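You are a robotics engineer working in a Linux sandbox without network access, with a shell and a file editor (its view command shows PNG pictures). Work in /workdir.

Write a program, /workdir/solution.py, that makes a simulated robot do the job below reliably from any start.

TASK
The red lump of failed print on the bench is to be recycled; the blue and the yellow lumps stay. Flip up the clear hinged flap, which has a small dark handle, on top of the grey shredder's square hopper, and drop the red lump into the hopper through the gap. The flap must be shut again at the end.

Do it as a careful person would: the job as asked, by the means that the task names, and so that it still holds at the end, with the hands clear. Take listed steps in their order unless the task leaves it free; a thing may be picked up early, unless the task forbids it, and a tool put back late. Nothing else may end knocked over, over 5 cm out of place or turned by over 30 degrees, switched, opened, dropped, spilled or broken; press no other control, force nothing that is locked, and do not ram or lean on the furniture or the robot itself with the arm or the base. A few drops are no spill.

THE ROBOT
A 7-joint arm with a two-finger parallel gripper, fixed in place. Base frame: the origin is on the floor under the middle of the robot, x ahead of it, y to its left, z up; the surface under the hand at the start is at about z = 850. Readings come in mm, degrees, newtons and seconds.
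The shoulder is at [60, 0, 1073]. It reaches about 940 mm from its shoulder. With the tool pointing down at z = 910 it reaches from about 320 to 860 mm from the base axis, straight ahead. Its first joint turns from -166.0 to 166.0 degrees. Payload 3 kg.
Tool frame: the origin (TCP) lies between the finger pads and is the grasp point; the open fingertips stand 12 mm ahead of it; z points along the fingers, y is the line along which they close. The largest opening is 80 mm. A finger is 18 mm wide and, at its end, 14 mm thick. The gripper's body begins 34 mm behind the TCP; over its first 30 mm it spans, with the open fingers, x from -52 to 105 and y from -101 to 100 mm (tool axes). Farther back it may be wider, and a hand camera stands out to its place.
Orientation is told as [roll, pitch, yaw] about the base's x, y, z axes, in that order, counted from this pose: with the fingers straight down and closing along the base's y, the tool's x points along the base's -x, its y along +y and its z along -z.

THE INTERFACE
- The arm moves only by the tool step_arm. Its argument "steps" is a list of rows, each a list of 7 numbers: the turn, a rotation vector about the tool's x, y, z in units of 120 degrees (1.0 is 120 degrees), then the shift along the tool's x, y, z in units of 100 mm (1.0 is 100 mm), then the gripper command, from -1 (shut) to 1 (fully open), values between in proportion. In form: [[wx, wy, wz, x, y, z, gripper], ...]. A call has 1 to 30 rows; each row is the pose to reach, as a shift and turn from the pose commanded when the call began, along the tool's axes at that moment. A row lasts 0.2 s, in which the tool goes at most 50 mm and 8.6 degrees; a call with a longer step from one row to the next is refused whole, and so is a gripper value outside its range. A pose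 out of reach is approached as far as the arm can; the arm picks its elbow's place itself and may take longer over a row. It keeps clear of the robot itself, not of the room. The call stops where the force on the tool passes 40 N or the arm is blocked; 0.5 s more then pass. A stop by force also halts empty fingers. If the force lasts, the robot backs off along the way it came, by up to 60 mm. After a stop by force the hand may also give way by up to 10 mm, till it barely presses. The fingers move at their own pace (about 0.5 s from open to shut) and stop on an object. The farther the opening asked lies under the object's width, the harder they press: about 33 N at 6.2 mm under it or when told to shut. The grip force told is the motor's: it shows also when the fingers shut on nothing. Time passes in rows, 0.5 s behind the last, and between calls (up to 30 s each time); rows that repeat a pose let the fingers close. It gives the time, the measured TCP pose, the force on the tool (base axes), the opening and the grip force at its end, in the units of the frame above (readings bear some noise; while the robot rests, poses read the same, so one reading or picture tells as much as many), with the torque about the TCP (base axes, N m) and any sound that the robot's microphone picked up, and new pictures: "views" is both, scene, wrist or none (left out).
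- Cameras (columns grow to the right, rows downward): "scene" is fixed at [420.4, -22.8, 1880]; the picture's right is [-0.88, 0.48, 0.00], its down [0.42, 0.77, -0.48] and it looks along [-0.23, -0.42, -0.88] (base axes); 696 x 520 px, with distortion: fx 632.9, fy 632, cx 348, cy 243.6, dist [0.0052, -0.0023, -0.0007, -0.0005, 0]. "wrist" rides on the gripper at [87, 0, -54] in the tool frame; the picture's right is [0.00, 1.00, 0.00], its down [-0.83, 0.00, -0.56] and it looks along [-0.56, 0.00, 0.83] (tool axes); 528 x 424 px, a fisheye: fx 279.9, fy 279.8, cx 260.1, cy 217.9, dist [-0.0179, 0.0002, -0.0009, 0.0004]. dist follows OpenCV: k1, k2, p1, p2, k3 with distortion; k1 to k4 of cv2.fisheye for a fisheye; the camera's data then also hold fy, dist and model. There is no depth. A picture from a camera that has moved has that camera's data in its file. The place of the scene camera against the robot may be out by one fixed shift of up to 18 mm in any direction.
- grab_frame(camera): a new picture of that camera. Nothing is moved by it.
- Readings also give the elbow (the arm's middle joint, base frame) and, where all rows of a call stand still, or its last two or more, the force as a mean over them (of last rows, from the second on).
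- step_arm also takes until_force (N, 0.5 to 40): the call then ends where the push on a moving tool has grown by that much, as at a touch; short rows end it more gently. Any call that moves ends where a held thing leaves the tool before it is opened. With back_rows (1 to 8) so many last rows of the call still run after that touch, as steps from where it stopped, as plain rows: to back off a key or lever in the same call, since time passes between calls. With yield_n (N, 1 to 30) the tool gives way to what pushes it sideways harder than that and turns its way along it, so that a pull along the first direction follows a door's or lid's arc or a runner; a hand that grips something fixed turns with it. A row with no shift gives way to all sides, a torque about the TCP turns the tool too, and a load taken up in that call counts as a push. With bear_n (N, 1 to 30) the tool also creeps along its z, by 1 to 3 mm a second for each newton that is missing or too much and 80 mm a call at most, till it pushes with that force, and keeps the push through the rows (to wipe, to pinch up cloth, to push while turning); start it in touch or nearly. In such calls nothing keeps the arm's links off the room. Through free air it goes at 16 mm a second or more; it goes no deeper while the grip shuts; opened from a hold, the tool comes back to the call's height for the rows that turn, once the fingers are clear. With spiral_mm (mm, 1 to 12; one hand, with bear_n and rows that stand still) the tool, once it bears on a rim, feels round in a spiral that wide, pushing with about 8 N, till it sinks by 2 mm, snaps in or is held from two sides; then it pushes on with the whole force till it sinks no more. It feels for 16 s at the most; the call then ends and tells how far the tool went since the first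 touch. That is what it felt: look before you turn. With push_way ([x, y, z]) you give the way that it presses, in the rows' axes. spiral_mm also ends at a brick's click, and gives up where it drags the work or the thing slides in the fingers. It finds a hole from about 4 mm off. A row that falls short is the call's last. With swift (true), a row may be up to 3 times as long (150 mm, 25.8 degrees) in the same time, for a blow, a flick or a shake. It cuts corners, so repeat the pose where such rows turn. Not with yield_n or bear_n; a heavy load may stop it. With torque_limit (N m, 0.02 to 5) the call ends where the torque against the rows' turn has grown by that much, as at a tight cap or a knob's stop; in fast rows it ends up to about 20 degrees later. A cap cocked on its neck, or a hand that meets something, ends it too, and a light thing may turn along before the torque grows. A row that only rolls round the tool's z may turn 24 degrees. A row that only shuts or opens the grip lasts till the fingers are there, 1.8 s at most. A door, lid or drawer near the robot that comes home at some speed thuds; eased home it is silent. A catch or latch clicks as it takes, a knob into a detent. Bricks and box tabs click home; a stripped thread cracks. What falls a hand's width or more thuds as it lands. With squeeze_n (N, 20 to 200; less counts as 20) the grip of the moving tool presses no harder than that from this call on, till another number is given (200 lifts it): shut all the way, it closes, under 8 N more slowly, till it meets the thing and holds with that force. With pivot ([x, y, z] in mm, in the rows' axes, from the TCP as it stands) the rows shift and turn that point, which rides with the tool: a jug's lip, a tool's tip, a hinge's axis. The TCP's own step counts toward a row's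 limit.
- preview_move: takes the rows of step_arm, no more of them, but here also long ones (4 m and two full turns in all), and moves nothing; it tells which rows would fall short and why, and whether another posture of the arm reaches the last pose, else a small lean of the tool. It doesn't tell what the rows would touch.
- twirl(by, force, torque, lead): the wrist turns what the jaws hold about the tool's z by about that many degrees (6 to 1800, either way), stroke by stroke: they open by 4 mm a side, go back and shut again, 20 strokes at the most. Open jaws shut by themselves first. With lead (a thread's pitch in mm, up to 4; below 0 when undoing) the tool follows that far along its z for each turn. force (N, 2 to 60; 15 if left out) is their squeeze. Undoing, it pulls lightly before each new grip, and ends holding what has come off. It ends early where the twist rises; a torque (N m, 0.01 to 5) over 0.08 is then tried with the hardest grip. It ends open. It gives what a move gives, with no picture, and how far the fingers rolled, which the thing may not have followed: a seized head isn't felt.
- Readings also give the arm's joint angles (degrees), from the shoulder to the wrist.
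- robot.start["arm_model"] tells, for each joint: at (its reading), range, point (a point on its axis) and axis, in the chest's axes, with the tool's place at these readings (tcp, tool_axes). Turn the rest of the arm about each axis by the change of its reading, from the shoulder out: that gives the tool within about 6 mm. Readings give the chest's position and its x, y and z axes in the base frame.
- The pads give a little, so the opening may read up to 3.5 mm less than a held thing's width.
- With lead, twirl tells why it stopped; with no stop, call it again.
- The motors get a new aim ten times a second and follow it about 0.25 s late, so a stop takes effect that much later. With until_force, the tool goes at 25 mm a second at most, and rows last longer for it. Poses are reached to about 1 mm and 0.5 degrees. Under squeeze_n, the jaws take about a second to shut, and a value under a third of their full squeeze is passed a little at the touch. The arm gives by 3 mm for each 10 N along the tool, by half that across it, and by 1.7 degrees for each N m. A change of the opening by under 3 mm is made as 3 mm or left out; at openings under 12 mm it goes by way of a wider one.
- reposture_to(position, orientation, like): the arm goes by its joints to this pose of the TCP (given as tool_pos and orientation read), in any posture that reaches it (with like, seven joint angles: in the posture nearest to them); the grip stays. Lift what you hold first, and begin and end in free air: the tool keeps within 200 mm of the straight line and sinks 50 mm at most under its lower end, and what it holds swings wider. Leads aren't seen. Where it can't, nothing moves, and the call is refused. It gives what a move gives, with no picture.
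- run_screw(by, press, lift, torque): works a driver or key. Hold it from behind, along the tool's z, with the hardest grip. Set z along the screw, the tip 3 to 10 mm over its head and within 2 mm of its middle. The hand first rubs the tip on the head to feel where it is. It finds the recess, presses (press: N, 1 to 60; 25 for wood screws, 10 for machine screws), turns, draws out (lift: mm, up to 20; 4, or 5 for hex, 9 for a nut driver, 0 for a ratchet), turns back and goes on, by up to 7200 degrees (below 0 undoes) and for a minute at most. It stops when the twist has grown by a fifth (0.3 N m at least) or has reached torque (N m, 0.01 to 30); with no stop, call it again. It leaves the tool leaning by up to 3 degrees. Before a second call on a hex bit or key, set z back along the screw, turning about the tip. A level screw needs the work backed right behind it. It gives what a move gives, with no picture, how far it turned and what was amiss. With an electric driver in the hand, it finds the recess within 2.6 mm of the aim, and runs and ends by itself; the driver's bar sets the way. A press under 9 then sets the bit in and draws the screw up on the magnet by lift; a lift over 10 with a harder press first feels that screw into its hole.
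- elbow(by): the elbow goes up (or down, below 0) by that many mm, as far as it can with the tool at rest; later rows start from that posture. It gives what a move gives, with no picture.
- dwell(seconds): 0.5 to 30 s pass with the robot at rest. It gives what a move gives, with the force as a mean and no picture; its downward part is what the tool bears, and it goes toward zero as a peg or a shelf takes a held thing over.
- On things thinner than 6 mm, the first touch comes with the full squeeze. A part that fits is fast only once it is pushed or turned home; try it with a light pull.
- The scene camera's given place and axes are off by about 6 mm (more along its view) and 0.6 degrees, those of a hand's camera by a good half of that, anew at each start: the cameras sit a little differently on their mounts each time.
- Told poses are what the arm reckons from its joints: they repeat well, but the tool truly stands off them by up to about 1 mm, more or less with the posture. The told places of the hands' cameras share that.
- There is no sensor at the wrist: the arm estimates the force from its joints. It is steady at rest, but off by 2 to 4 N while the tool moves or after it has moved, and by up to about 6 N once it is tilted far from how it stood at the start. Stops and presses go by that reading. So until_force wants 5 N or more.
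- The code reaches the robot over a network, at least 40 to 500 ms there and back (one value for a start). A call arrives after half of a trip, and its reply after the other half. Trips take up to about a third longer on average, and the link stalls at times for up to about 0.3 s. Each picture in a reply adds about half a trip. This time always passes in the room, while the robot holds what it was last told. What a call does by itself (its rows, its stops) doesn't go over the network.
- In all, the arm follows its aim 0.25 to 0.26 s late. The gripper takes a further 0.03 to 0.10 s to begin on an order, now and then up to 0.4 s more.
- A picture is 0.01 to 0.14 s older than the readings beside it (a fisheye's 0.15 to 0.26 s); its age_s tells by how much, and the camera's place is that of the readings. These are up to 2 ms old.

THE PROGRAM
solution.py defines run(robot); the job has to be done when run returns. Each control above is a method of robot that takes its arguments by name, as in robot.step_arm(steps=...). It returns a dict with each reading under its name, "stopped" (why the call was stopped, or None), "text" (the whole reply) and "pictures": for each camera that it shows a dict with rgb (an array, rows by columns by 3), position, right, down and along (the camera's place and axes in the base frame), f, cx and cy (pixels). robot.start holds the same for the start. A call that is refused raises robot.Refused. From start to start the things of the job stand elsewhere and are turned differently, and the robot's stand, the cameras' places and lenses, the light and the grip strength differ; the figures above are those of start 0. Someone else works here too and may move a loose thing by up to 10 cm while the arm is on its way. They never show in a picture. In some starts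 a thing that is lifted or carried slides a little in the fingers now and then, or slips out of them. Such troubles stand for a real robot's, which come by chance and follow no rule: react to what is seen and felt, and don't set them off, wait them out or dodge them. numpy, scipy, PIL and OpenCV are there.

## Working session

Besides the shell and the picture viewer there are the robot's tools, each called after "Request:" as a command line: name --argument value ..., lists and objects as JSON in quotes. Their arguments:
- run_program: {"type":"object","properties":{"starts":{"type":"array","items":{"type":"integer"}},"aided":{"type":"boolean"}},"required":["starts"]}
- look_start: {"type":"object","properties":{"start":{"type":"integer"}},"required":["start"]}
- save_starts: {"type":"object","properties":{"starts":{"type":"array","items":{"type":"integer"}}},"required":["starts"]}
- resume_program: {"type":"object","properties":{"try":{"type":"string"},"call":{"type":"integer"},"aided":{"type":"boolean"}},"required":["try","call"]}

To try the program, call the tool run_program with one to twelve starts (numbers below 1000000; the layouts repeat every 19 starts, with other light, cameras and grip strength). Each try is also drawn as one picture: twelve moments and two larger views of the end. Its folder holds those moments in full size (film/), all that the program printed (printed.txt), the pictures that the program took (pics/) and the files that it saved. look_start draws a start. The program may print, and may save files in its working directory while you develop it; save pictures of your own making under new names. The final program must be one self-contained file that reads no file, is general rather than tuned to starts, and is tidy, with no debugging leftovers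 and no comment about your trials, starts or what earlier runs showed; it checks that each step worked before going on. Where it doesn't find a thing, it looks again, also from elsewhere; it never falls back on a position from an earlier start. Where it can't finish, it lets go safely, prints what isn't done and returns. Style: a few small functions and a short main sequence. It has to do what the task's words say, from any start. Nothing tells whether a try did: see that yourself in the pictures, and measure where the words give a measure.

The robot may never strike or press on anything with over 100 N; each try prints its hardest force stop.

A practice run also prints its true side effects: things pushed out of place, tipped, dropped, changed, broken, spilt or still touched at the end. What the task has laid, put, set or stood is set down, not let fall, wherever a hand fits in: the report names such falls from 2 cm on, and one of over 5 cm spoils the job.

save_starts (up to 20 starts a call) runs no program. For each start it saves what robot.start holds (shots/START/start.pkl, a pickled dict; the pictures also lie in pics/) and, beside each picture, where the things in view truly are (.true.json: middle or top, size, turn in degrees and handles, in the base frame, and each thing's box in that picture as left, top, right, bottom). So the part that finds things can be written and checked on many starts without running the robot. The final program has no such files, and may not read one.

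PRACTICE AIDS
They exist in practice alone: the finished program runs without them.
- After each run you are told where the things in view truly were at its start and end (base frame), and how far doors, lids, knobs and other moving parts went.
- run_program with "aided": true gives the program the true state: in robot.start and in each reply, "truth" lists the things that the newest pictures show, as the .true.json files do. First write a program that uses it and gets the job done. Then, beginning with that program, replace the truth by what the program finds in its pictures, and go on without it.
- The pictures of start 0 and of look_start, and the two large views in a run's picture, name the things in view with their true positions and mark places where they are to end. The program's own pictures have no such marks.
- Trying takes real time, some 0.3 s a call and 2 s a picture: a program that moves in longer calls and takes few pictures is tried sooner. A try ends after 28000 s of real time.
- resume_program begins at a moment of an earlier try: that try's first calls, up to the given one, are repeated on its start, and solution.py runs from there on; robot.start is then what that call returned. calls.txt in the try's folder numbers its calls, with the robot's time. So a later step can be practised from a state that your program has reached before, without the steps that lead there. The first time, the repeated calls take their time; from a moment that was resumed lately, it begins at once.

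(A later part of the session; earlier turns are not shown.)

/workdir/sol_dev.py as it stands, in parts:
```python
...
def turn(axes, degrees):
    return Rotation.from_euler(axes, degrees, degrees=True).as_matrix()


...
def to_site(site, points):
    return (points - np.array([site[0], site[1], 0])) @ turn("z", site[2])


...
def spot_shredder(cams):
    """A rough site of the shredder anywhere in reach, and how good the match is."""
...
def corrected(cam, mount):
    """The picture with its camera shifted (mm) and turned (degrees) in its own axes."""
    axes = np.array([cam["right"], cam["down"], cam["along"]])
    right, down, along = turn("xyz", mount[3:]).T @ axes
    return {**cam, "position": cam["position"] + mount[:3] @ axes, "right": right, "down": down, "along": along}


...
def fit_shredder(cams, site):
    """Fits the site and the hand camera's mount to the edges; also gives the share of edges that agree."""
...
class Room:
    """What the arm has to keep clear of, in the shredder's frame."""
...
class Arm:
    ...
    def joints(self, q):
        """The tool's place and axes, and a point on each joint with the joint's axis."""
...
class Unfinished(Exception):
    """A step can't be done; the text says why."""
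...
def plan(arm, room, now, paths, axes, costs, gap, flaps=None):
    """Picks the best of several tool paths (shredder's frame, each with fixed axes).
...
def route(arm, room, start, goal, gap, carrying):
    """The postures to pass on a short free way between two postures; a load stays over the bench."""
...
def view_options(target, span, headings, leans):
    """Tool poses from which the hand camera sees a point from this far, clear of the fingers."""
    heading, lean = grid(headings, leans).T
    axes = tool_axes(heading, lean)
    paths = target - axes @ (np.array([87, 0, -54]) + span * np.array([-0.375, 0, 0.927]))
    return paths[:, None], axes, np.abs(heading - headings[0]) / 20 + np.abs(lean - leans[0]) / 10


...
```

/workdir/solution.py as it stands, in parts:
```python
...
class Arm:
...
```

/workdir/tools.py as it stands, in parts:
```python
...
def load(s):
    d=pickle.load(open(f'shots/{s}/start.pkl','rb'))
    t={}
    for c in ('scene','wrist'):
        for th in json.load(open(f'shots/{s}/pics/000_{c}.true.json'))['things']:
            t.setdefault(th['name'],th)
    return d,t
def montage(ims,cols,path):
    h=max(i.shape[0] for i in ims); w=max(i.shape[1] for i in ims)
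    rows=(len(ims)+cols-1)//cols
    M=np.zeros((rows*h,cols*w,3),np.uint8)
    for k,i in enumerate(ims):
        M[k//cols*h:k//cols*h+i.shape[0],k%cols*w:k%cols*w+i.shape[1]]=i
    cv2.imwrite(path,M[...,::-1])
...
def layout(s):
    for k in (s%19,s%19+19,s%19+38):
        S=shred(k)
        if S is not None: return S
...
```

View /workdir/start0/pics/000_scene.png

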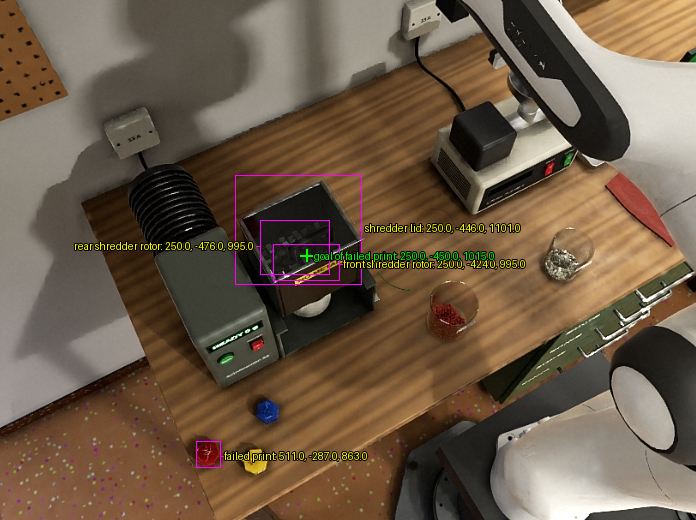

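View /workdir/start0/pics/000_wrist.png

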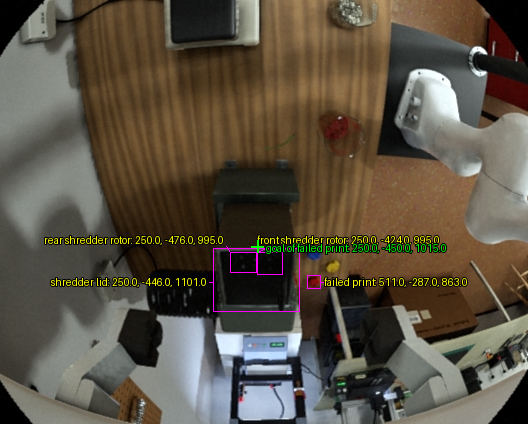

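```bash
cd /workdir && cat > parts/f_hand.py <<'EOF'


class Hand:
    """Moves the tool, and keeps the pose last commanded, from which the rows of a call count."""

    def __init__(self, robot):
        self.robot, self.arm, self.gap = robot, Arm(robot.start), 80
        self.note(robot.start)

    def note(self, reply, aim=None):
        self.reply, self.q = reply, np.array(reply["joint angles"], float)
        self.at, self.force = np.array(reply["tool_pos"], float), np.array(reply["ft_force"], float)
        arrived = aim is not None and not reply["stopped"]
        self.place, self.axes = aim if arrived else (self.at, turn("xyz", reply["orientation"]) @ DOWN)
        return arrived

    def glide(self, places, stride=25, **options):
        """Takes the tool through base points without turning it; tells whether it arrived."""
        corners = np.vstack([self.place, places])
        rows = np.vstack([np.linspace(a, b, 2 + int(np.linalg.norm(b - a) / stride))[1:]
                          for a, b in zip(corners, corners[1:])])
        for part in np.array_split(rows, len(rows) // 31 + 1):
            steps = [[0, 0, 0, *shift, self.gap / 40 - 1] for shift in ((part - self.place) @ self.axes / 100).tolist()]
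            if not self.note(self.robot.step_arm(steps=steps, **options), (part[-1], self.axes)):
                return False
        return True

    def grip(self, gap):
        """Sets the fingers; gives the opening that they come to."""
        self.gap = gap
        self.glide([self.place] * 2)
        return self.reply["finger_gap"]

    def travel(self, room, goal, carrying=False):
        """Goes to a posture by a free way, in pieces short enough to stay on it."""
        for corner in route(self.arm, room, self.q, goal, self.gap, carrying):
            swing = np.abs(corner - self.q).max()
            for q in np.linspace(self.q, corner, 2 + int(swing / 45))[1:] if swing > 0.7 else []:
                (place,), (axes,), _, _ = self.arm.joints(q[None])
                orientation = Rotation.from_matrix(axes @ DOWN).as_euler("xyz", degrees=True)
                reply = self.robot.reposture_to(position=place.tolist(), orientation=orientation.tolist(), like=q.tolist())
                print("   travel", reply["t"], np.round(np.array(reply["joint angles"]) - q, 1), np.round(np.array(reply["tool_pos"]) - place, 1), reply["stopped"], reply["ft_force"])
                if not self.note(reply, (place, axes)):
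                    raise Unfinished("the arm was stopped on its way")

    def look(self, camera="wrist"):
        """A picture taken at rest."""
        self.robot.dwell(seconds=0.6)
        return self.robot.grab_frame(camera=camera)["pictures"][camera]
EOF
cat > exp_survey.py <<'EOF'


def run(robot):
    import pickle
    np.set_printoptions(suppress=True, precision=1, linewidth=200)
    hand = Hand(robot)
    site, score = spot_shredder(list(robot.start["pictures"].values()))
    print(site, score)
    room = Room(site)
    T = np.array([-20, -56, 1040.])
    cams = []
    for span, headings in ((340, (0, -15, 15)), (290, (50, 40, 30)), (290, (-50, -40, -30)), (200, (0, -15, 15))):
        paths, axes, costs = view_options(T, span, headings, (8, 18, 28))
        i, q = plan(hand.arm, room, hand.q, paths, axes, costs, 80)
        hand.travel(room, q)
        if not cams: print(hand.reply["text"])
        cams.append(hand.look())
        print({k: v for k, v in cams[-1].items() if k != "rgb"})
    cams.append(hand.look("scene"))
    pickle.dump((site, cams), open("cams.pkl", "wb"))
EOF
cat parts/[a-f]_*.py exp_survey.py > solution.py
```

```text
(no output)
```

Request:
run_program --starts '[0,1,3,4,5,7]' --aided true

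```text
start 0: the program ran to its end; ended at 27 s after 24 calls; force stops 0; side effects: none; picture: runs/008_start0/film.png
truly, at the start (base frame, mm): failed print middle [511.0, -287.0, 863.0], turned 126.0 degrees; shredder hopper top [250.0, -450.0, 1015.0], turned 180.0 degrees; shredder lid middle [250.0, -446.0, 1101.0], turned to -0.0 degrees (shut 0.0, open 100.0); front shredder rotor middle [250.0, -424.0, 995.0], turned to 0.0 degrees (shut 0.0, open 360.0); rear shredder rotor middle [250.0, -476.0, 995.0], turned to 0.0 degrees (shut 0.0, open 360.0)
truly, at the end (base frame, mm): failed print middle [511.0, -287.0, 863.0], turned 126.0 degrees; shredder lid middle [250.0, -446.0, 1101.0], turned to -0.0 degrees (shut 0.0, open 100.0); rear shredder rotor middle [250.0, -476.0, 995.0], turned to 0.0 degrees (shut 0.0, open 360.0); plastic shredder power switch middle [372.0, -365.0, 975.0], turned to 7.0 degrees (shut -7.0, open 7.0); plastic shredder run button middle [422.0, -367.0, 980.0], slid to -0.0 (shut 0.0, open 3.0); flake cup middle [250.0, -450.0, 891.0], turned 180.0 degrees; failed print middle [401.0, -300.0, 863.0], turned -40.0 degrees; filament offcut middle [102.0, -399.0, 851.0], turned -60.0 degrees; flake jar middle [60.0, -290.0, 893.0], turned 180.0 degrees; failed print middle [451.0, -240.0, 863.0], turned 10.0 degrees
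truly, parts that move: shredder lid turns from 0 (shut) to 100 (open) degrees: -0 at the start, -0 to -0 on the way, -0 at the end; front shredder rotor turns from 0 (shut) to 360 (open) degrees: 0 at the start, 0 to 0 on the way, 0 at the end; rear shredder rotor turns from 0 (shut) to 360 (open) degrees: 0 at the start, 0 to 0 on the way, 0 at the end; plastic shredder power switch turns from -7 (shut) to 7 (open) degrees: 7 at the start, 7 to 7 on the way, 7 at the end; plastic shredder run button slides from 0 (shut) to 3 (open) mm: -0 at the start, -0 to -0 on the way, -0 at the end
.2  1.2] [-0.2  0.1  0.2] None [0.0, -0.4, 0.8]
   travel 6.4 [ 3.   0.4 -1.9  0.1 -1.5 -0.2  1.1] [-0.1 -0.1  0.1] None [0.2, -0.5, 0.8]
t: 6.4
tool_pos: [267.1, -328.8, 1293.1]
orientation: [0.0, -8.0, -86.5]
ft_force: [0.2, -0.5, 0.8]
torque: [0.04, 0.4, 0.25]
finger_gap: 80.0
grasp_force: 0.0
joint angles: [-77.9, -34.6, 15.0, 119.6, 5.4, 86.5, 21.6]
elbow: [57.0, 116.0, 1378.1]
chest position: [-0.1, -0.1, 1073.0]
chest axes: [[1.0, 0.0, 0.0], [0.0, 1.0, 0.0], [0.0, 0.0, 1.0]]
{'position': array([ 261. , -235.2, 1333.7]), 'right': array([ 1. ,  0.1, -0. ]), 'down': array([ 0. , -0.7,  0.7]), 'along': array([ 0. , -0.7, -0.7]), 'f': 279.9, 'cx': 260.1, 'cy': 217.9, 'fy': 279.8, 'dist': array([-0.,  0., -0.,  0.]), 'model': 'fisheye', 'age_s': 0.186}
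   travel 9.3 [ 3.   0.4 -2.  -0.1 -1.4 -0.1  1.3] [ 0.3 -0.  -0.2] None [0.0, 1.4, 0.9]
   travel 10.8 [ 0.7  0.1 -0.6 -0.1 -0.5 -0.   0.1] [ 0.  -0.1  0.6] None [1.1, -1.0, 1.0]
   travel 11.7 [ 0.7  0.  -0.5 -0.  -0.5 -0.   0.2] [-0.1 -0.   0.7] None [1.2, -0.7, 1.2]
{'position': array([ 155.2, -318.3, 1290.8]), 'right': array([ 0.6,  0.8, -0. ]), 'down': array([ 0.6, -0.4,  0.7]), 'along': array([ 0.5, -0.4, -0.7]), 'f': 279.9, 'cx': 260.1, 'cy': 217.9, 'fy': 279.8, 'dist': array([-0.,  0., -0.,  0.]), 'model': 'fisheye', 'age_s': 0.194}
   travel 14.9 [ 2.8  0.3 -2.1 -0.1 -1.1 -0.   1.1] [0.5 0.1 0.1] None [-0.1, -1.4, 0.6]
   travel 16.6 [-3.2 -0.5  2.5  0.2  1.1 -0.1 -0.9] [-0.3  0.   0.2] None [-1.2, 0.3, -0.1]
   travel 18.4 [ 2.3  0.2 -1.8  0.1 -0.8 -0.   0.7] [-0.3  0.  -0.1] None [-1.0, -0.1, 1.4]
   travel 19.2 [ 2.3  0.2 -1.8  0.1 -0.8 -0.   0.5] [-0.4  0.1 -0.1] None [-1.0, 0.0, 1.5]
{'position': array([ 376.1, -304.8, 1290. ]), 'right': array([ 0.7, -0.7,  0. ]), 'down': array([-0.5, -0.5,  0.7]), 'along': array([-0.5, -0.5, -0.7]), 'f': 279.9, 'cx': 260.1, 'cy': 217.9, 'fy': 279.8, 'dist': array([-0.,  0., -0.,  0.]), 'model': 'fisheye', 'age_s': 0.202}
   travel 22.2 [ 2.2  0.2 -1.9 -0.  -0.7  0.1  0.2] [-0.5 -0.2  0. ] None [-0.8, -0.5, -0.7]
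   travel 23.7 [-1.7 -0.   1.3 -0.   0.7  0.1 -0.7] [-0.  -0.3  0. ] None [2.4, 0.3, 1.2]
   travel 24.6 [ 0.6  0.1 -0.6 -0.  -0.2  0.1  0.2] [ 0.1 -0.1  0. ] None [2.4, 0.3, 1.2]
{'position': array([ 265.6, -305.4, 1212.7]), 'right': array([1. , 0.1, 0. ]), 'down': array([ 0. , -0.7,  0.7]), 'along': array([ 0. , -0.7, -0.7]), 'f': 279.9, 'cx': 260.1, 'cy': 217.9, 'fy': 279.8, 'dist': array([-0.,  0., -0.,  0.]), 'model': 'fisheye', 'age_s': 0.181}

start 1: the program ran to its end; ended at 21 s after 20 calls; force stops 0; side effects: none; picture: runs/008_start1/film.png
truly, at the start (base frame, mm): failed print middle [308.0, 257.0, 863.0], turned -35.0 degrees; shredder hopper top [500.0, 300.0, 1015.0], turned -90.0 degrees
truly, at the end (base frame, mm): failed print middle [308.0, 257.0, 863.0], turned -35.0 degrees; shredder hopper top [500.0, 300.0, 1015.0], turned -90.0 degrees; shredder lid middle [496.0, 300.0, 1101.0], turned to -0.0 degrees (shut 0.0, open 100.0); front shredder rotor middle [474.0, 300.0, 995.0], turned to 0.0 degrees (shut 0.0, open 360.0); rear shredder rotor middle [526.0, 300.0, 995.0], turned to 0.0 degrees (shut 0.0, open 360.0); plastic shredder power switch middle [415.0, 422.0, 975.0], turned to 7.0 degrees (shut -7.0, open 7.0); plastic shredder run button middle [417.0, 472.0, 980.0], slid to -0.0 (shut 0.0, open 3.0); flake cup middle [500.0, 300.0, 891.0], turned -90.0 degrees; failed print middle [350.0, 385.0, 863.0], turned 50.0 degrees; filament offcut middle [449.0, 152.0, 851.0], turned 30.0 degrees; flake jar middle [340.0, 110.0, 893.0], turned -90.0 degrees; failed print middle [290.0, 435.0, 863.0], turned 100.0 degrees
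truly, parts that move: shredder lid turns from 0 (shut) to 100 (open) degrees: -0 at the start, -0 to -0 on the way, -0 at the end; front shredder rotor turns from 0 (shut) to 360 (open) degrees: 0 at the start, 0 to 0 on the way, 0 at the end; rear shredder rotor turns from 0 (shut) to 360 (open) degrees: 0 at the start, 0 to 0 on the way, 0 at the end; plastic shredder power switch turns from -7 (shut) to 7 (open) degrees: 7 at the start, 7 to 7 on the way, 7 at the end; plastic shredder run button slides from 0 (shut) to 3 (open) mm: -0 at the start, -0 to -0 on the way, -0 at the end
[496.3 288.5 270.4] 0.8890538275047674
   travel 1.6 [ 0.1  0.2 -0.  -0.2 -0.2  0.2  0.2] [0.  0.6 0.1] None [0.9, 1.5, -0.3]
   travel 3.0 [-0.5  0.   0.4 -0.1  0.3  0.   0.1] [-0.3  0.6  0.1] None [0.9, 1.8, -0.4]
t: 3.0
tool_pos: [363.4, 308.2, 1293.1]
orientation: [0.1, -7.9, 0.2]
ft_force: [0.9, 1.8, -0.4]
torque: [-0.03, 0.07, 0.03]
finger_gap: 79.9
grasp_force: 0.0
joint angles: [32.2, -25.2, 11.9, 112.7, -0.3, 86.2, 43.1]
elbow: [-0.9, -18.0, 1392.9]
chest position: [-0.0, 0.0, 1073.0]
chest axes: [[1.0, 0.0001, 0.0], [-0.0001, 1.0, 0.0], [0.0, 0.0, 1.0]]
{'position': array([ 270.4,  307.5, 1333.7]), 'right': array([-0.,  1.,  0.]), 'down': array([0.7, 0. , 0.7]), 'along': array([ 0.7,  0. , -0.7]), 'f': 279.9, 'cx': 260.1, 'cy': 217.9, 'fy': 279.8, 'dist': array([-0.,  0., -0.,  0.]), 'model': 'fisheye', 'age_s': 0.239}
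   travel 5.7 [-0.3  0.1  0.2 -0.2  0.1  0.2 -0. ] [0.1 0.1 0.3] None [-0.4, 0.3, 0.5]
   travel 7.2 [-0.5  0.1  0.3 -0.2  0.4  0.1 -0.5] [ 0.8 -0.2  0.3] None [-0.2, 0.7, 0.0]
{'position': array([ 348.4,  197.2, 1290.5]), 'right': array([-0.8,  0.6,  0. ]), 'down': array([0.5, 0.6, 0.7]), 'along': array([ 0.4,  0.5, -0.7]), 'f': 279.9, 'cx': 260.1, 'cy': 217.9, 'fy': 279.8, 'dist': array([-0.,  0., -0.,  0.]), 'model': 'fisheye', 'age_s': 0.244}
   travel 10.1 [-0.7  0.   0.7 -0.1  0.  -0.  -0.1] [ 0.3  0.  -0. ] None [0.1, 0.1, -0.9]
   travel 11.7 [-2.7 -0.1  2.3  0.1  0.7 -0.1 -0.6] [-0.1  0.2 -0.4] None [1.1, 1.1, 0.5]
   travel 13.3 [ 0.2 -0.1 -0.2  0.1  0.  -0.   0.1] [-0.3  0.4 -0.1] None [1.3, 1.5, -2.0]
{'position': array([ 345.9,  418.8, 1290.4]), 'right': array([ 0.8,  0.7, -0. ]), 'down': array([ 0.5, -0.6,  0.7]), 'along': array([ 0.4, -0.5, -0.7]), 'f': 279.9, 'cx': 260.1, 'cy': 217.9, 'fy': 279.8, 'dist': array([-0.,  0., -0.,  0.]), 'model': 'fisheye', 'age_s': 0.233}
   travel 16.1 [ 0.8  0.1 -0.7 -0.2 -0.3  0.2  0.1] [ 0.4 -0.3  0.3] None [0.2, 2.2, -0.3]
   travel 17.4 [ 2.2 -0.2 -2.1  0.1 -0.5 -0.   0.4] [-0.6 -0.2  0.3] None [0.1, 0.7, -0.3]
   travel 18.2 [-0.6 -0.1  0.4  0.   0.3 -0.  -0.1] [-0.2 -0.2  0.2] None [0.6, 0.9, -0.8]
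{'position': array([ 340. ,  307.7, 1212.6]), 'right': array([-0.,  1.,  0.]), 'down': array([0.7, 0. , 0.7]), 'along': array([ 0.7,  0. , -0.7]), 'f': 279.9, 'cx': 260.1, 'cy': 217.9, 'fy': 279.8, 'dist': array([-0.,  0., -0.,  0.]), 'model': 'fisheye', 'age_s': 0.221}

start 3: the program ran to its end; ended at 26 s after 22 calls; force stops 0; side effects: none; picture: runs/008_start3/film.png
truly, at the start (base frame, mm): failed print middle [632.0, 404.0, 863.0], turned 61.0 degrees; shredder hopper top [350.0, 600.0, 1015.0], turned 0.0 degrees
truly, at the end (base frame, mm): failed print middle [632.0, 404.0, 863.0], turned 61.0 degrees; shredder hopper top [350.0, 600.0, 1015.0], turned 0.0 degrees; shredder lid middle [350.0, 596.0, 1101.0], turned to -0.0 degrees (shut 0.0, open 100.0); front shredder rotor middle [350.0, 574.0, 995.0], turned to 0.0 degrees (shut 0.0, open 360.0); rear shredder rotor middle [350.0, 626.0, 995.0], turned to 0.0 degrees (shut 0.0, open 360.0); plastic shredder power switch middle [228.0, 515.0, 975.0], turned to 7.0 degrees (shut -7.0, open 7.0); plastic shredder run button middle [178.0, 517.0, 980.0], slid to -0.0 (shut 0.0, open 3.0); flake cup middle [350.0, 600.0, 891.0], turned 0.0 degrees; failed print middle [345.0, 450.0, 863.0], turned 140.0 degrees; failed print middle [295.0, 390.0, 863.0], turned -170.0 degrees; filament offcut middle [498.0, 549.0, 851.0], turned 120.0 degrees; flake jar middle [540.0, 440.0, 893.0], turned 0.0 degrees
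truly, parts that move: shredder lid turns from 0 (shut) to 100 (open) degrees: -0 at the start, -0 to -0 on the way, -0 at the end; front shredder rotor turns from 0 (shut) to 360 (open) degrees: 0 at the start, 0 to 0 on the way, 0 at the end; plastic shredder power switch turns from -7 (shut) to 7 (open) degrees: 7 at the start, 7 to 7 on the way, 7 at the end; rear shredder rotor turns from 0 (shut) to 360 (open) degrees: 0 at the start, 0 to 0 on the way, 0 at the end; plastic shredder run button slides from 0 (shut) to 3 (open) mm: -0 at the start, -0 to -0 on the way, -0 at the end
  0.2 -0.2] [ 0.6 -0.9  0. ] None [-2.1, -1.1, 1.2]
   travel 3.9 [-0.1  0.1  0.1  0.  -0.3  0.1  0. ] [ 0.2 -0.3 -0.2] None [0.5, -2.0, 1.9]
t: 3.9
tool_pos: [319.4, 453.8, 1292.8]
orientation: [-0.3, -7.7, 90.5]
ft_force: [0.5, -2.0, 1.9]
torque: [0.23, -0.06, 0.08]
finger_gap: 80.0
grasp_force: 0.1
joint angles: [49.9, -9.7, 7.9, 98.6, 5.3, 84.4, -32.9]
elbow: [69.1, 27.9, 1397.7]
chest position: [0.0, 0.2, 1072.8]
chest axes: [[1.0, 0.0001, 0.0], [-0.0001, 1.0, 0.0], [0.0, 0.0, 1.0]]
{'position': array([ 320. ,  360.7, 1333.6]), 'right': array([-1., -0., -0.]), 'down': array([-0. ,  0.7,  0.7]), 'along': array([-0. ,  0.7, -0.7]), 'f': 279.9, 'cx': 260.1, 'cy': 217.9, 'fy': 279.8, 'dist': array([-0.,  0., -0.,  0.]), 'model': 'fisheye', 'age_s': 0.21}
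   travel 7.0 [-0.3 -0.1  0.2  0.1 -0.1 -0.1  0. ] [ 0.3 -0.4  0.3] None [0.3, -3.3, 3.4]
   travel 9.2 [-1.7  0.2  1.8 -0.3 -0.1  0.3  0.2] [-0.5  0.1  0.1] None [-1.6, 0.5, 1.8]
   travel 10.1 [-1.7  0.2  1.8 -0.3 -0.1  0.3  0.2] [-0.5  0.  -0. ] None [-1.5, 0.4, 1.8]
{'position': array([ 429.7,  438.6, 1290.2]), 'right': array([-0.6, -0.8,  0. ]), 'down': array([-0.6,  0.5,  0.7]), 'along': array([-0.5,  0.4, -0.7]), 'f': 279.9, 'cx': 260.1, 'cy': 217.9, 'fy': 279.8, 'dist': array([-0.,  0., -0.,  0.]), 'model': 'fisheye', 'age_s': 0.2}
   travel 13.4 [-1.7 -0.   1.8  0.1  0.1 -0.   0.3] [-0.6  0.2 -0.2] None [1.2, -0.3, 3.4]
   travel 15.2 [-4.6 -0.1  4.3 -0.   0.4  0.  -0.2] [ 0.  -0.1  0.3] None [0.9, -1.0, 2.3]
   travel 16.9 [-1.2 -0.2  1.1  0.3  0.  -0.3 -0. ] [-0.  -0.6  0.3] None [-0.4, 0.4, 4.9]
   travel 17.8 [-1.2 -0.2  1.1  0.2  0.  -0.2 -0.2] [-0.  -0.5  0.2] None [-0.4, 0.4, 4.9]
{'position': array([ 209.2,  436.3, 1289.6]), 'right': array([-0.6,  0.8, -0. ]), 'down': array([0.6, 0.5, 0.7]), 'along': array([ 0.5,  0.4, -0.7]), 'f': 279.9, 'cx': 260.1, 'cy': 217.9, 'fy': 279.8, 'dist': array([-0.,  0., -0.,  0.]), 'model': 'fisheye', 'age_s': 0.199}
   travel 20.9 [ 1.   0.1 -0.9 -0.  -0.2 -0.   0.2] [-0.7  0.1 -0.4] None [-1.0, -1.3, 4.3]
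   travel 22.4 [ 1.2 -0.1 -1.2  0.   0.1 -0.1 -0.1] [-0.4  0.   0.4] None [-1.2, -0.1, 4.0]
   travel 23.3 [ 1.2 -0.1 -1.2  0.1  0.1 -0.1  0.1] [-0.5  0.   0.5] None [-1.3, -0.1, 3.9]
{'position': array([ 319.2,  431.3, 1212.4]), 'right': array([-1., -0.,  0.]), 'down': array([-0. ,  0.7,  0.7]), 'along': array([-0. ,  0.7, -0.7]), 'f': 279.9, 'cx': 260.1, 'cy': 217.9, 'fy': 279.8, 'dist': array([-0.,  0., -0.,  0.]), 'model': 'fisheye', 'age_s': 0.203}

start 4: the program ran to its end; ended at 26 s after 21 calls; force stops 0; side effects: none; picture: runs/008_start4/film.png
truly, at the start (base frame, mm): failed print middle [192.0, -239.0, 863.0], turned -76.0 degrees; shredder hopper top [530.0, -177.0, 1015.0], turned -135.0 degrees
truly, at the end (base frame, mm): failed print middle [192.0, -239.0, 863.0], turned -76.0 degrees; shredder hopper top [530.0, -177.0, 1015.0], turned -135.0 degrees; shredder lid middle [527.0, -173.0, 1101.0], turned to -0.0 degrees (shut 0.0, open 100.0); front shredder rotor middle [512.0, -158.0, 995.0], turned to 0.0 degrees (shut 0.0, open 360.0); rear shredder rotor middle [549.0, -195.0, 995.0], turned to 0.0 degrees (shut 0.0, open 360.0); plastic shredder power switch middle [556.0, -30.0, 975.0], turned to 7.0 degrees (shut -7.0, open 7.0); plastic shredder run button middle [593.0, 4.0, 980.0], slid to -0.0 (shut 0.0, open 3.0); flake cup middle [530.0, -177.0, 891.0], turned -135.0 degrees; failed print middle [426.0, -68.0, 863.0], turned 5.0 degrees; failed print middle [419.0, 9.0, 863.0], turned 55.0 degrees; filament offcut middle [390.0, -245.0, 851.0], turned -15.0 degrees; flake jar middle [283.0, -198.0, 893.0], turned -135.0 degrees
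truly, parts that move: shredder lid turns from 0 (shut) to 100 (open) degrees: -0 at the start, -0 to -0 on the way, -0 at the end; front shredder rotor turns from 0 (shut) to 360 (open) degrees: 0 at the start, 0 to 0 on the way, 0 at the end; rear shredder rotor turns from 0 (shut) to 360 (open) degrees: 0 at the start, 0 to 0 on the way, 0 at the end; plastic shredder power switch turns from -7 (shut) to 7 (open) degrees: 7 at the start, 7 to 7 on the way, 7 at the end; plastic shredder run button slides from 0 (shut) to 3 (open) mm: -0 at the start, -0 to -0 on the way, -0 at the end
[ 525.  -166.7  223. ] 0.8251346141389737
   travel 2.0 [ 1.8 -0.  -1.2 -0.1 -0.6  0.1  0.5] [0.3 0.5 0.1] None [0.5, -1.3, 1.4]
   travel 3.7 [-0.2  0.2  0.2 -0.2 -0.1  0.1 -0.1] [ 0.1 -0.2  0.4] None [-0.1, -1.0, 0.3]
   travel 5.5 [ 0.1  0.1  0.  -0.  -0.2  0.1  0.4] [0.3 0.4 0.1] None [1.0, -0.8, 0.3]
t: 5.5
tool_pos: [449.7, -55.8, 1293.1]
orientation: [-0.2, -8.1, -47.3]
ft_force: [1.0, -0.8, 0.3]
torque: [0.21, 0.17, -0.09]
finger_gap: 80.0
grasp_force: 0.1
joint angles: [-5.6, -31.5, 0.2, 118.4, -5.4, 87.2, 41.8]
elbow: [-34.0, 10.0, 1385.9]
chest position: [0.1, -0.1, 1073.0]
chest axes: [[1.0, 0.0001, 0.0], [-0.0001, 1.0, 0.0], [0.0, 0.0, 1.0]]
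{'position': array([ 386.4,   11.8, 1333.5]), 'right': array([ 0.7,  0.7, -0. ]), 'down': array([ 0.5, -0.5,  0.7]), 'along': array([ 0.5, -0.5, -0.7]), 'f': 279.9, 'cx': 260.1, 'cy': 217.9, 'fy': 279.8, 'dist': array([-0.,  0., -0.,  0.]), 'model': 'fisheye', 'age_s': 0.225}
   travel 8.6 [ 0.1  0.  -0.2 -0.2  0.1  0.1 -0.3] [-0.2 -0.2  0.3] None [0.3, 0.2, 0.8]
   travel 10.2 [-0.1  0.1  0.1 -0.1  0.1 -0.  -0.2] [0.6 0.  0.2] None [0.9, -1.8, 0.5]
{'position': array([ 357.3, -119.7, 1290.3]), 'right': array([-0.1,  1. ,  0. ]), 'down': array([0.7, 0. , 0.7]), 'along': array([ 0.7,  0. , -0.7]), 'f': 279.9, 'cx': 260.1, 'cy': 217.9, 'fy': 279.8, 'dist': array([-0.,  0., -0.,  0.]), 'model': 'fisheye', 'age_s': 0.237}
   travel 13.5 [-0.7  0.1  0.5 -0.   0.2  0.  -0.1] [ 0.2  0.4 -0.2] None [-0.1, -0.2, 0.9]
   travel 15.2 [-1.1  0.1  0.9 -0.2  0.5  0.1 -0.2] [ 0.3  0.5 -0.2] None [0.4, -0.6, 0.6]
   travel 17.0 [-0.8  0.   0.6  0.   0.4 -0.2  0.1] [ 0.3  0.3 -0.3] None [-0.9, -0.7, 0.5]
   travel 17.8 [-0.7 -0.1  0.5  0.   0.4 -0.2 -0.1] [0.  0.1 0.1] None [-1.0, -0.9, 0.3]
{'position': array([ 519.4,   31. , 1290.6]), 'right': array([ 1. , -0.1,  0. ]), 'down': array([-0.1, -0.7,  0.7]), 'along': array([-0.1, -0.7, -0.7]), 'f': 279.9, 'cx': 260.1, 'cy': 217.9, 'fy': 279.8, 'dist': array([-0.,  0., -0.,  0.]), 'model': 'fisheye', 'age_s': 0.21}
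   travel 21.0 [ 2.1  0.1 -1.9 -0.1 -0.6  0.3  0.3] [ 0.   0.1 -0.4] None [1.2, -1.4, 1.1]
   travel 22.5 [ 0.6  0.1 -0.5 -0.1 -0.1  0.2 -0. ] [-0.3 -0.2 -0.4] None [1.3, 0.4, 0.1]
{'position': array([ 433.6,  -39.7, 1212.5]), 'right': array([ 0.7,  0.7, -0. ]), 'down': array([ 0.5, -0.5,  0.7]), 'along': array([ 0.5, -0.5, -0.7]), 'f': 279.9, 'cx': 260.1, 'cy': 217.9, 'fy': 279.8, 'dist': array([-0.,  0., -0.,  0.]), 'model': 'fisheye', 'age_s': 0.215}

start 5: the program ran to its end; ended at 29 s after 24 calls; force stops 0; side effects: none; picture: runs/008_start5/film.png
truly, at the start (base frame, mm): failed print middle [45.0, 727.0, 863.0], turned -107.0 degrees; shredder hopper top [177.0, 742.0, 1015.0], turned -45.0 degrees
truly, at the end (base frame, mm): failed print middle [45.0, 727.0, 863.0], turned -107.0 degrees; shredder lid middle [174.0, 739.0, 1101.0], turned to -0.0 degrees (shut 0.0, open 100.0); rear shredder rotor middle [195.0, 761.0, 995.0], turned to 0.0 degrees (shut 0.0, open 360.0); plastic shredder power switch middle [30.0, 768.0, 975.0], turned to 7.0 degrees (shut -7.0, open 7.0); plastic shredder run button middle [-4.0, 805.0, 980.0], slid to -0.0 (shut 0.0, open 3.0); flake cup middle [177.0, 742.0, 891.0], turned -45.0 degrees; filament offcut middle [245.0, 602.0, 851.0], turned 75.0 degrees; flake jar middle [198.0, 495.0, 893.0], turned -45.0 degrees; failed print middle [-88.0, 747.0, 863.0], turned 95.0 degrees; failed print middle [-165.0, 740.0, 863.0], turned 145.0 degrees
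truly, parts that move: plastic shredder power switch turns from -7 (shut) to 7 (open) degrees: 7 at the start, 7 to 7 on the way, 7 at the end; plastic shredder run button slides from 0 (shut) to 3 (open) mm: -0 at the start, -0 to -0 on the way, -0 at the end; shredder lid turns from 0 (shut) to 100 (open) degrees: -0 at the start, -0 to -0 on the way, -0 at the end; front shredder rotor turns from 0 (shut) to 360 (open) degrees: 0 at the start, 0 to 0 on the way, 0 at the end; rear shredder rotor turns from 0 (shut) to 360 (open) degrees: 0 at the start, 0 to 0 on the way, 0 at the end
 [-0.1  0.   0.4] None [-0.7, -0.1, 1.3]
   travel 7.1 [-0.2  0.3  0.4 -0.  -0.1 -0.   0.2] [-0.3  0.2  0. ] None [-1.5, 0.1, -0.9]
   travel 8.8 [ 0.8 -0.5 -1.4 -0.1  0.8 -0.1 -0.2] [-0.6 -0.1 -0.2] None [-1.1, -0.7, -0.6]
   travel 10.6 [-0.4 -0.1  0.5  0.4 -0.2 -0.3  0.4] [ 0.7  0.1 -0.6] None [-0.3, 1.3, 0.4]
t: 10.6
tool_pos: [77.0, 662.1, 1292.4]
orientation: [0.1, -8.2, 47.2]
ft_force: [-0.3, 1.3, 0.4]
torque: [-0.32, 0.0, -0.11]
finger_gap: 79.9
grasp_force: 0.0
joint angles: [66.0, 24.0, 36.6, 58.5, -20.6, 96.1, 49.1]
elbow: [92.1, 192.8, 1334.8]
chest position: [0.2, 0.3, 1073.1]
chest axes: [[1.0, 0.0, 0.0], [0.0, 1.0, -0.0001], [0.0, 0.0001, 1.0]]
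{'position': array([  12.9,  593.2, 1333.1]), 'right': array([-0.7,  0.7,  0. ]), 'down': array([0.5, 0.5, 0.7]), 'along': array([ 0.5,  0.5, -0.7]), 'f': 279.9, 'cx': 260.1, 'cy': 217.9, 'fy': 279.8, 'dist': array([-0.,  0., -0.,  0.]), 'model': 'fisheye', 'age_s': 0.208}
   travel 13.6 [ 0.   0.3  0.3 -0.4 -0.4  0.3 -0. ] [ 0.1  0.1 -0.5] None [-1.1, 0.3, 0.5]
   travel 15.1 [-1.   0.4  1.4 -0.2 -0.6  0.1  0.3] [-0.3 -0.  -0.4] None [-1.0, -1.1, 0.7]
   travel 15.9 [-0.9  0.4  1.4 -0.1 -0.6  0.1  0.5] [-0.4 -0.  -0.6] None [-1.3, -1.0, 0.7]
{'position': array([ 145.8,  574.9, 1289.9]), 'right': array([-1. , -0.1,  0. ]), 'down': array([-0.1,  0.7,  0.7]), 'along': array([-0.1,  0.7, -0.7]), 'f': 279.9, 'cx': 260.1, 'cy': 217.9, 'fy': 279.8, 'dist': array([-0.,  0., -0.,  0.]), 'model': 'fisheye', 'age_s': 0.207}
   travel 18.8 [ 0.5  0.3 -0.5 -0.4  0.2  0.3  0.2] [-0.2  0.5 -0.9] None [-0.2, -0.5, 0.2]
   travel 20.4 [ 0.7 -0.3 -1.3  0.2  0.6 -0.3 -0.2] [-0.3 -0.3  0.3] None [-1.0, -0.2, 1.1]
   travel 21.9 [ 1.4 -0.1 -2.2 -0.2  1.  -0.2 -0.4] [-0.4  0.5 -0.3] None [0.6, -0.8, 1.3]
   travel 22.7 [ 1.3 -0.2 -2.2 -0.1  1.1 -0.2 -0.5] [-0.1  0.4 -0.2] None [0.5, -1.0, 1.4]
{'position': array([ -49.9,  662.5, 1261.4]), 'right': array([-0.3,  1. ,  0. ]), 'down': array([0.6, 0.2, 0.8]), 'along': array([ 0.8,  0.2, -0.6]), 'f': 279.9, 'cx': 260.1, 'cy': 217.9, 'fy': 279.8, 'dist': array([-0.,  0., -0.,  0.]), 'model': 'fisheye', 'age_s': 0.207}
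   travel 25.8 [-0.1  0.4  0.4 -0.6 -0.3  0.5 -0. ] [ 0.2 -0.1  0.1] None [-1.2, -0.5, 1.1]
{'position': array([  60.2,  645. , 1212.4]), 'right': array([-0.7,  0.7, -0. ]), 'down': array([0.5, 0.5, 0.7]), 'along': array([ 0.5,  0.5, -0.7]), 'f': 279.9, 'cx': 260.1, 'cy': 217.9, 'fy': 279.8, 'dist': array([-0.,  0., -0.,  0.]), 'model': 'fisheye', 'age_s': 0.182}

start 7: the program ran to its end; ended at 23 s after 20 calls; force stops 0; side effects: none; picture: runs/008_start7/film.png
truly, at the start (base frame, mm): failed print middle [327.0, 466.0, 863.0], turned -98.0 degrees; shredder hopper top [500.0, 550.0, 1015.0], turned -90.0 degrees
truly, at the end (base frame, mm): failed print middle [327.0, 466.0, 863.0], turned -98.0 degrees; shredder hopper top [500.0, 550.0, 1015.0], turned -90.0 degrees; shredder lid middle [496.0, 550.0, 1101.0], turned to -0.0 degrees (shut 0.0, open 100.0); front shredder rotor middle [474.0, 550.0, 995.0], turned to 0.0 degrees (shut 0.0, open 360.0); rear shredder rotor middle [526.0, 550.0, 995.0], turned to 0.0 degrees (shut 0.0, open 360.0); plastic shredder power switch middle [415.0, 672.0, 975.0], turned to 7.0 degrees (shut -7.0, open 7.0); plastic shredder run button middle [417.0, 722.0, 980.0], slid to -0.0 (shut 0.0, open 3.0); flake cup middle [500.0, 550.0, 891.0], turned -90.0 degrees; failed print middle [391.0, 740.0, 863.0], turned 50.0 degrees; filament offcut middle [449.0, 402.0, 851.0], turned 30.0 degrees; flake jar middle [340.0, 360.0, 893.0], turned -90.0 degrees; failed print middle [331.0, 790.0, 863.0], turned 100.0 degrees
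truly, parts that move: shredder lid turns from 0 (shut) to 100 (open) degrees: -0 at the start, -0 to -0 on the way, -0 at the end; front shredder rotor turns from 0 (shut) to 360 (open) degrees: 0 at the start, 0 to 0 on the way, 0 at the end; plastic shredder power switch turns from -7 (shut) to 7 (open) degrees: 7 at the start, 7 to 7 on the way, 7 at the end; rear shredder rotor turns from 0 (shut) to 360 (open) degrees: 0 at the start, 0 to 0 on the way, 0 at the end; plastic shredder run button slides from 0 (shut) to 3 (open) mm: -0 at the start, -0 to -0 on the way, -0 at the end
[490.2 545.1 267.7] 0.8518239986900368
   travel 2.0 [ 1.2  0.2 -1.9 -0.4  0.8  0.3 -0.4] [ 0.6 -0.1 -0.3] None [0.4, -1.1, -0.2]
   travel 2.9 [ 1.3  0.  -1.9 -0.1  0.7  0.1 -0.3] [ 0.1 -0.1 -0. ] None [-0.1, -0.7, -0.1]
t: 2.9
tool_pos: [358.7, 570.2, 1293.0]
orientation: [0.0, -8.0, -2.3]
ft_force: [-0.1, -0.7, -0.1]
torque: [0.09, -0.18, 0.03]
finger_gap: 79.9
grasp_force: 0.2
joint angles: [64.5, 18.9, 0.4, 61.1, -7.5, 96.9, 66.1]
elbow: [137.1, 162.9, 1345.0]
chest position: [0.1, -0.0, 1072.9]
chest axes: [[1.0, 0.0, 0.0], [0.0, 1.0, 0.0], [0.0, 0.0, 1.0]]
{'position': array([ 265.9,  574.1, 1333.7]), 'right': array([0., 1., 0.]), 'down': array([ 0.7, -0. ,  0.7]), 'along': array([ 0.7, -0. , -0.7]), 'f': 279.9, 'cx': 260.1, 'cy': 217.9, 'fy': 279.8, 'dist': array([-0.,  0., -0.,  0.]), 'model': 'fisheye', 'age_s': 0.187}
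   travel 6.2 [-2.7 -0.1  3.3  0.2 -0.7 -0.2  0.5] [ 0.2  0.2 -0.2] None [0.4, -0.7, 0.9]
   travel 7.7 [-5.  -0.1  5.6  0.1 -0.9 -0.1  0.3] [-0.4 -0.2 -0.7] None [0.7, 0.1, -1.1]
   travel 8.7 [-5.  -0.1  5.6  0.1 -0.9  0.   0.5] [-0.4 -0.1 -0.5] None [0.3, 0.0, -0.7]
{'position': array([ 337.9,  460.4, 1290. ]), 'right': array([-0.7,  0.7,  0. ]), 'down': array([0.5, 0.5, 0.7]), 'along': array([ 0.5,  0.5, -0.7]), 'f': 279.9, 'cx': 260.1, 'cy': 217.9, 'fy': 279.8, 'dist': array([-0.,  0., -0.,  0.]), 'model': 'fisheye', 'age_s': 0.192}
   travel 12.3 [ 1.2 -0.1 -1.6  0.1  0.6 -0.1  0. ] [-0.1  0.   0.1] None [-0.7, -2.5, -1.7]
   travel 14.2 [ 0.5 -0.1 -1.1  0.4  0.6 -0.2 -0.1] [ 0.1 -0.4 -0.5] None [0.9, -1.4, -0.9]
   travel 15.2 [ 0.5 -0.1 -1.   0.3  0.6 -0.2 -0.2] [ 0.1 -0.4 -0.3] None [0.8, -1.4, -1.4]
{'position': array([ 313.2,  644.2, 1289.9]), 'right': array([0.5, 0.8, 0. ]), 'down': array([ 0.6, -0.4,  0.7]), 'along': array([ 0.6, -0.4, -0.7]), 'f': 279.9, 'cx': 260.1, 'cy': 217.9, 'fy': 279.8, 'dist': array([-0.,  0., -0.,  0.]), 'model': 'fisheye', 'age_s': 0.2}
   travel 18.6 [-2.9  0.2  3.8 -0.2 -1.4  0.3  0.8] [-0.4  0.1  0.2] None [0.7, 0.9, -1.7]
   travel 19.5 [-2.9  0.2  3.8 -0.3 -1.4  0.3  1. ] [-0.4  0.2  0.2] None [0.6, 0.8, -2.2]
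{'position': array([ 335.5,  571.8, 1212.6]), 'right': array([ 0.,  1., -0.]), 'down': array([ 0.7, -0. ,  0.7]), 'along': array([ 0.7, -0. , -0.7]), 'f': 279.9, 'cx': 260.1, 'cy': 217.9, 'fy': 279.8, 'dist': array([-0.,  0., -0.,  0.]), 'model': 'fisheye', 'age_s': 0.185}
```

```bash
cd /workdir && cat parts/[a-f]_*.py > sol_dev.py && cat > t_edges.py <<'EOF'
from tools import *
import sol_dev as D, glob
np.set_printoptions(suppress=True,precision=1,linewidth=170)
L=[]
for f in sorted(glob.glob('runs/008_start*/cams.pkl')):
    s=int(f.split('start')[1].split('/')[0]); S=layout(s)
    site0,cams=pickle.load(open(f,'rb'))
    site,m,q=D.fit_shredder(cams[:3],site0); e=site-S; e[2]=(e[2]+180)%360-180
    print(s,np.r_[D.to_site(S,np.r_[site[:2],0])[:2],e[2]],m,round(q,2))
    for c in cams[:4]:
        c=D.corrected(c,m); im=cv2.resize((255*(c['rgb']/255.)**.6).astype(np.uint8),None,fx=2,fy=2,interpolation=cv2.INTER_CUBIC)
        L.append(im[220:700,280:800])
montage(L[:12],4,'pics/zoom.png')
EOF
python3 t_edges.py
```

```text
0 [-0.1 -3.1 -0.8] [-1.   3.3 13.4  2.3  0.6  0. ] 0.46
1 [-1.3 -4.3 -0.7] [-1.3  8.2 13.7  2.1  0.1  0.1] 0.52
3 [ 0.9 -3.9 -1.5] [-0.2  2.  -0.3  1.5 -0.  -0. ] 0.47
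4 [-1.1 -1.2 -0.6] [0.3 0.1 3.6 1.4 0.1 0. ] 0.52
5 [ 2.  -3.8 -1.3] [-0.2  4.7  4.4  1.9  0.  -0. ] 0.49
7 [-0.4 -2.8 -1.6] [-0.1 11.8  9.4  2.3  0.1  0. ] 0.46
```

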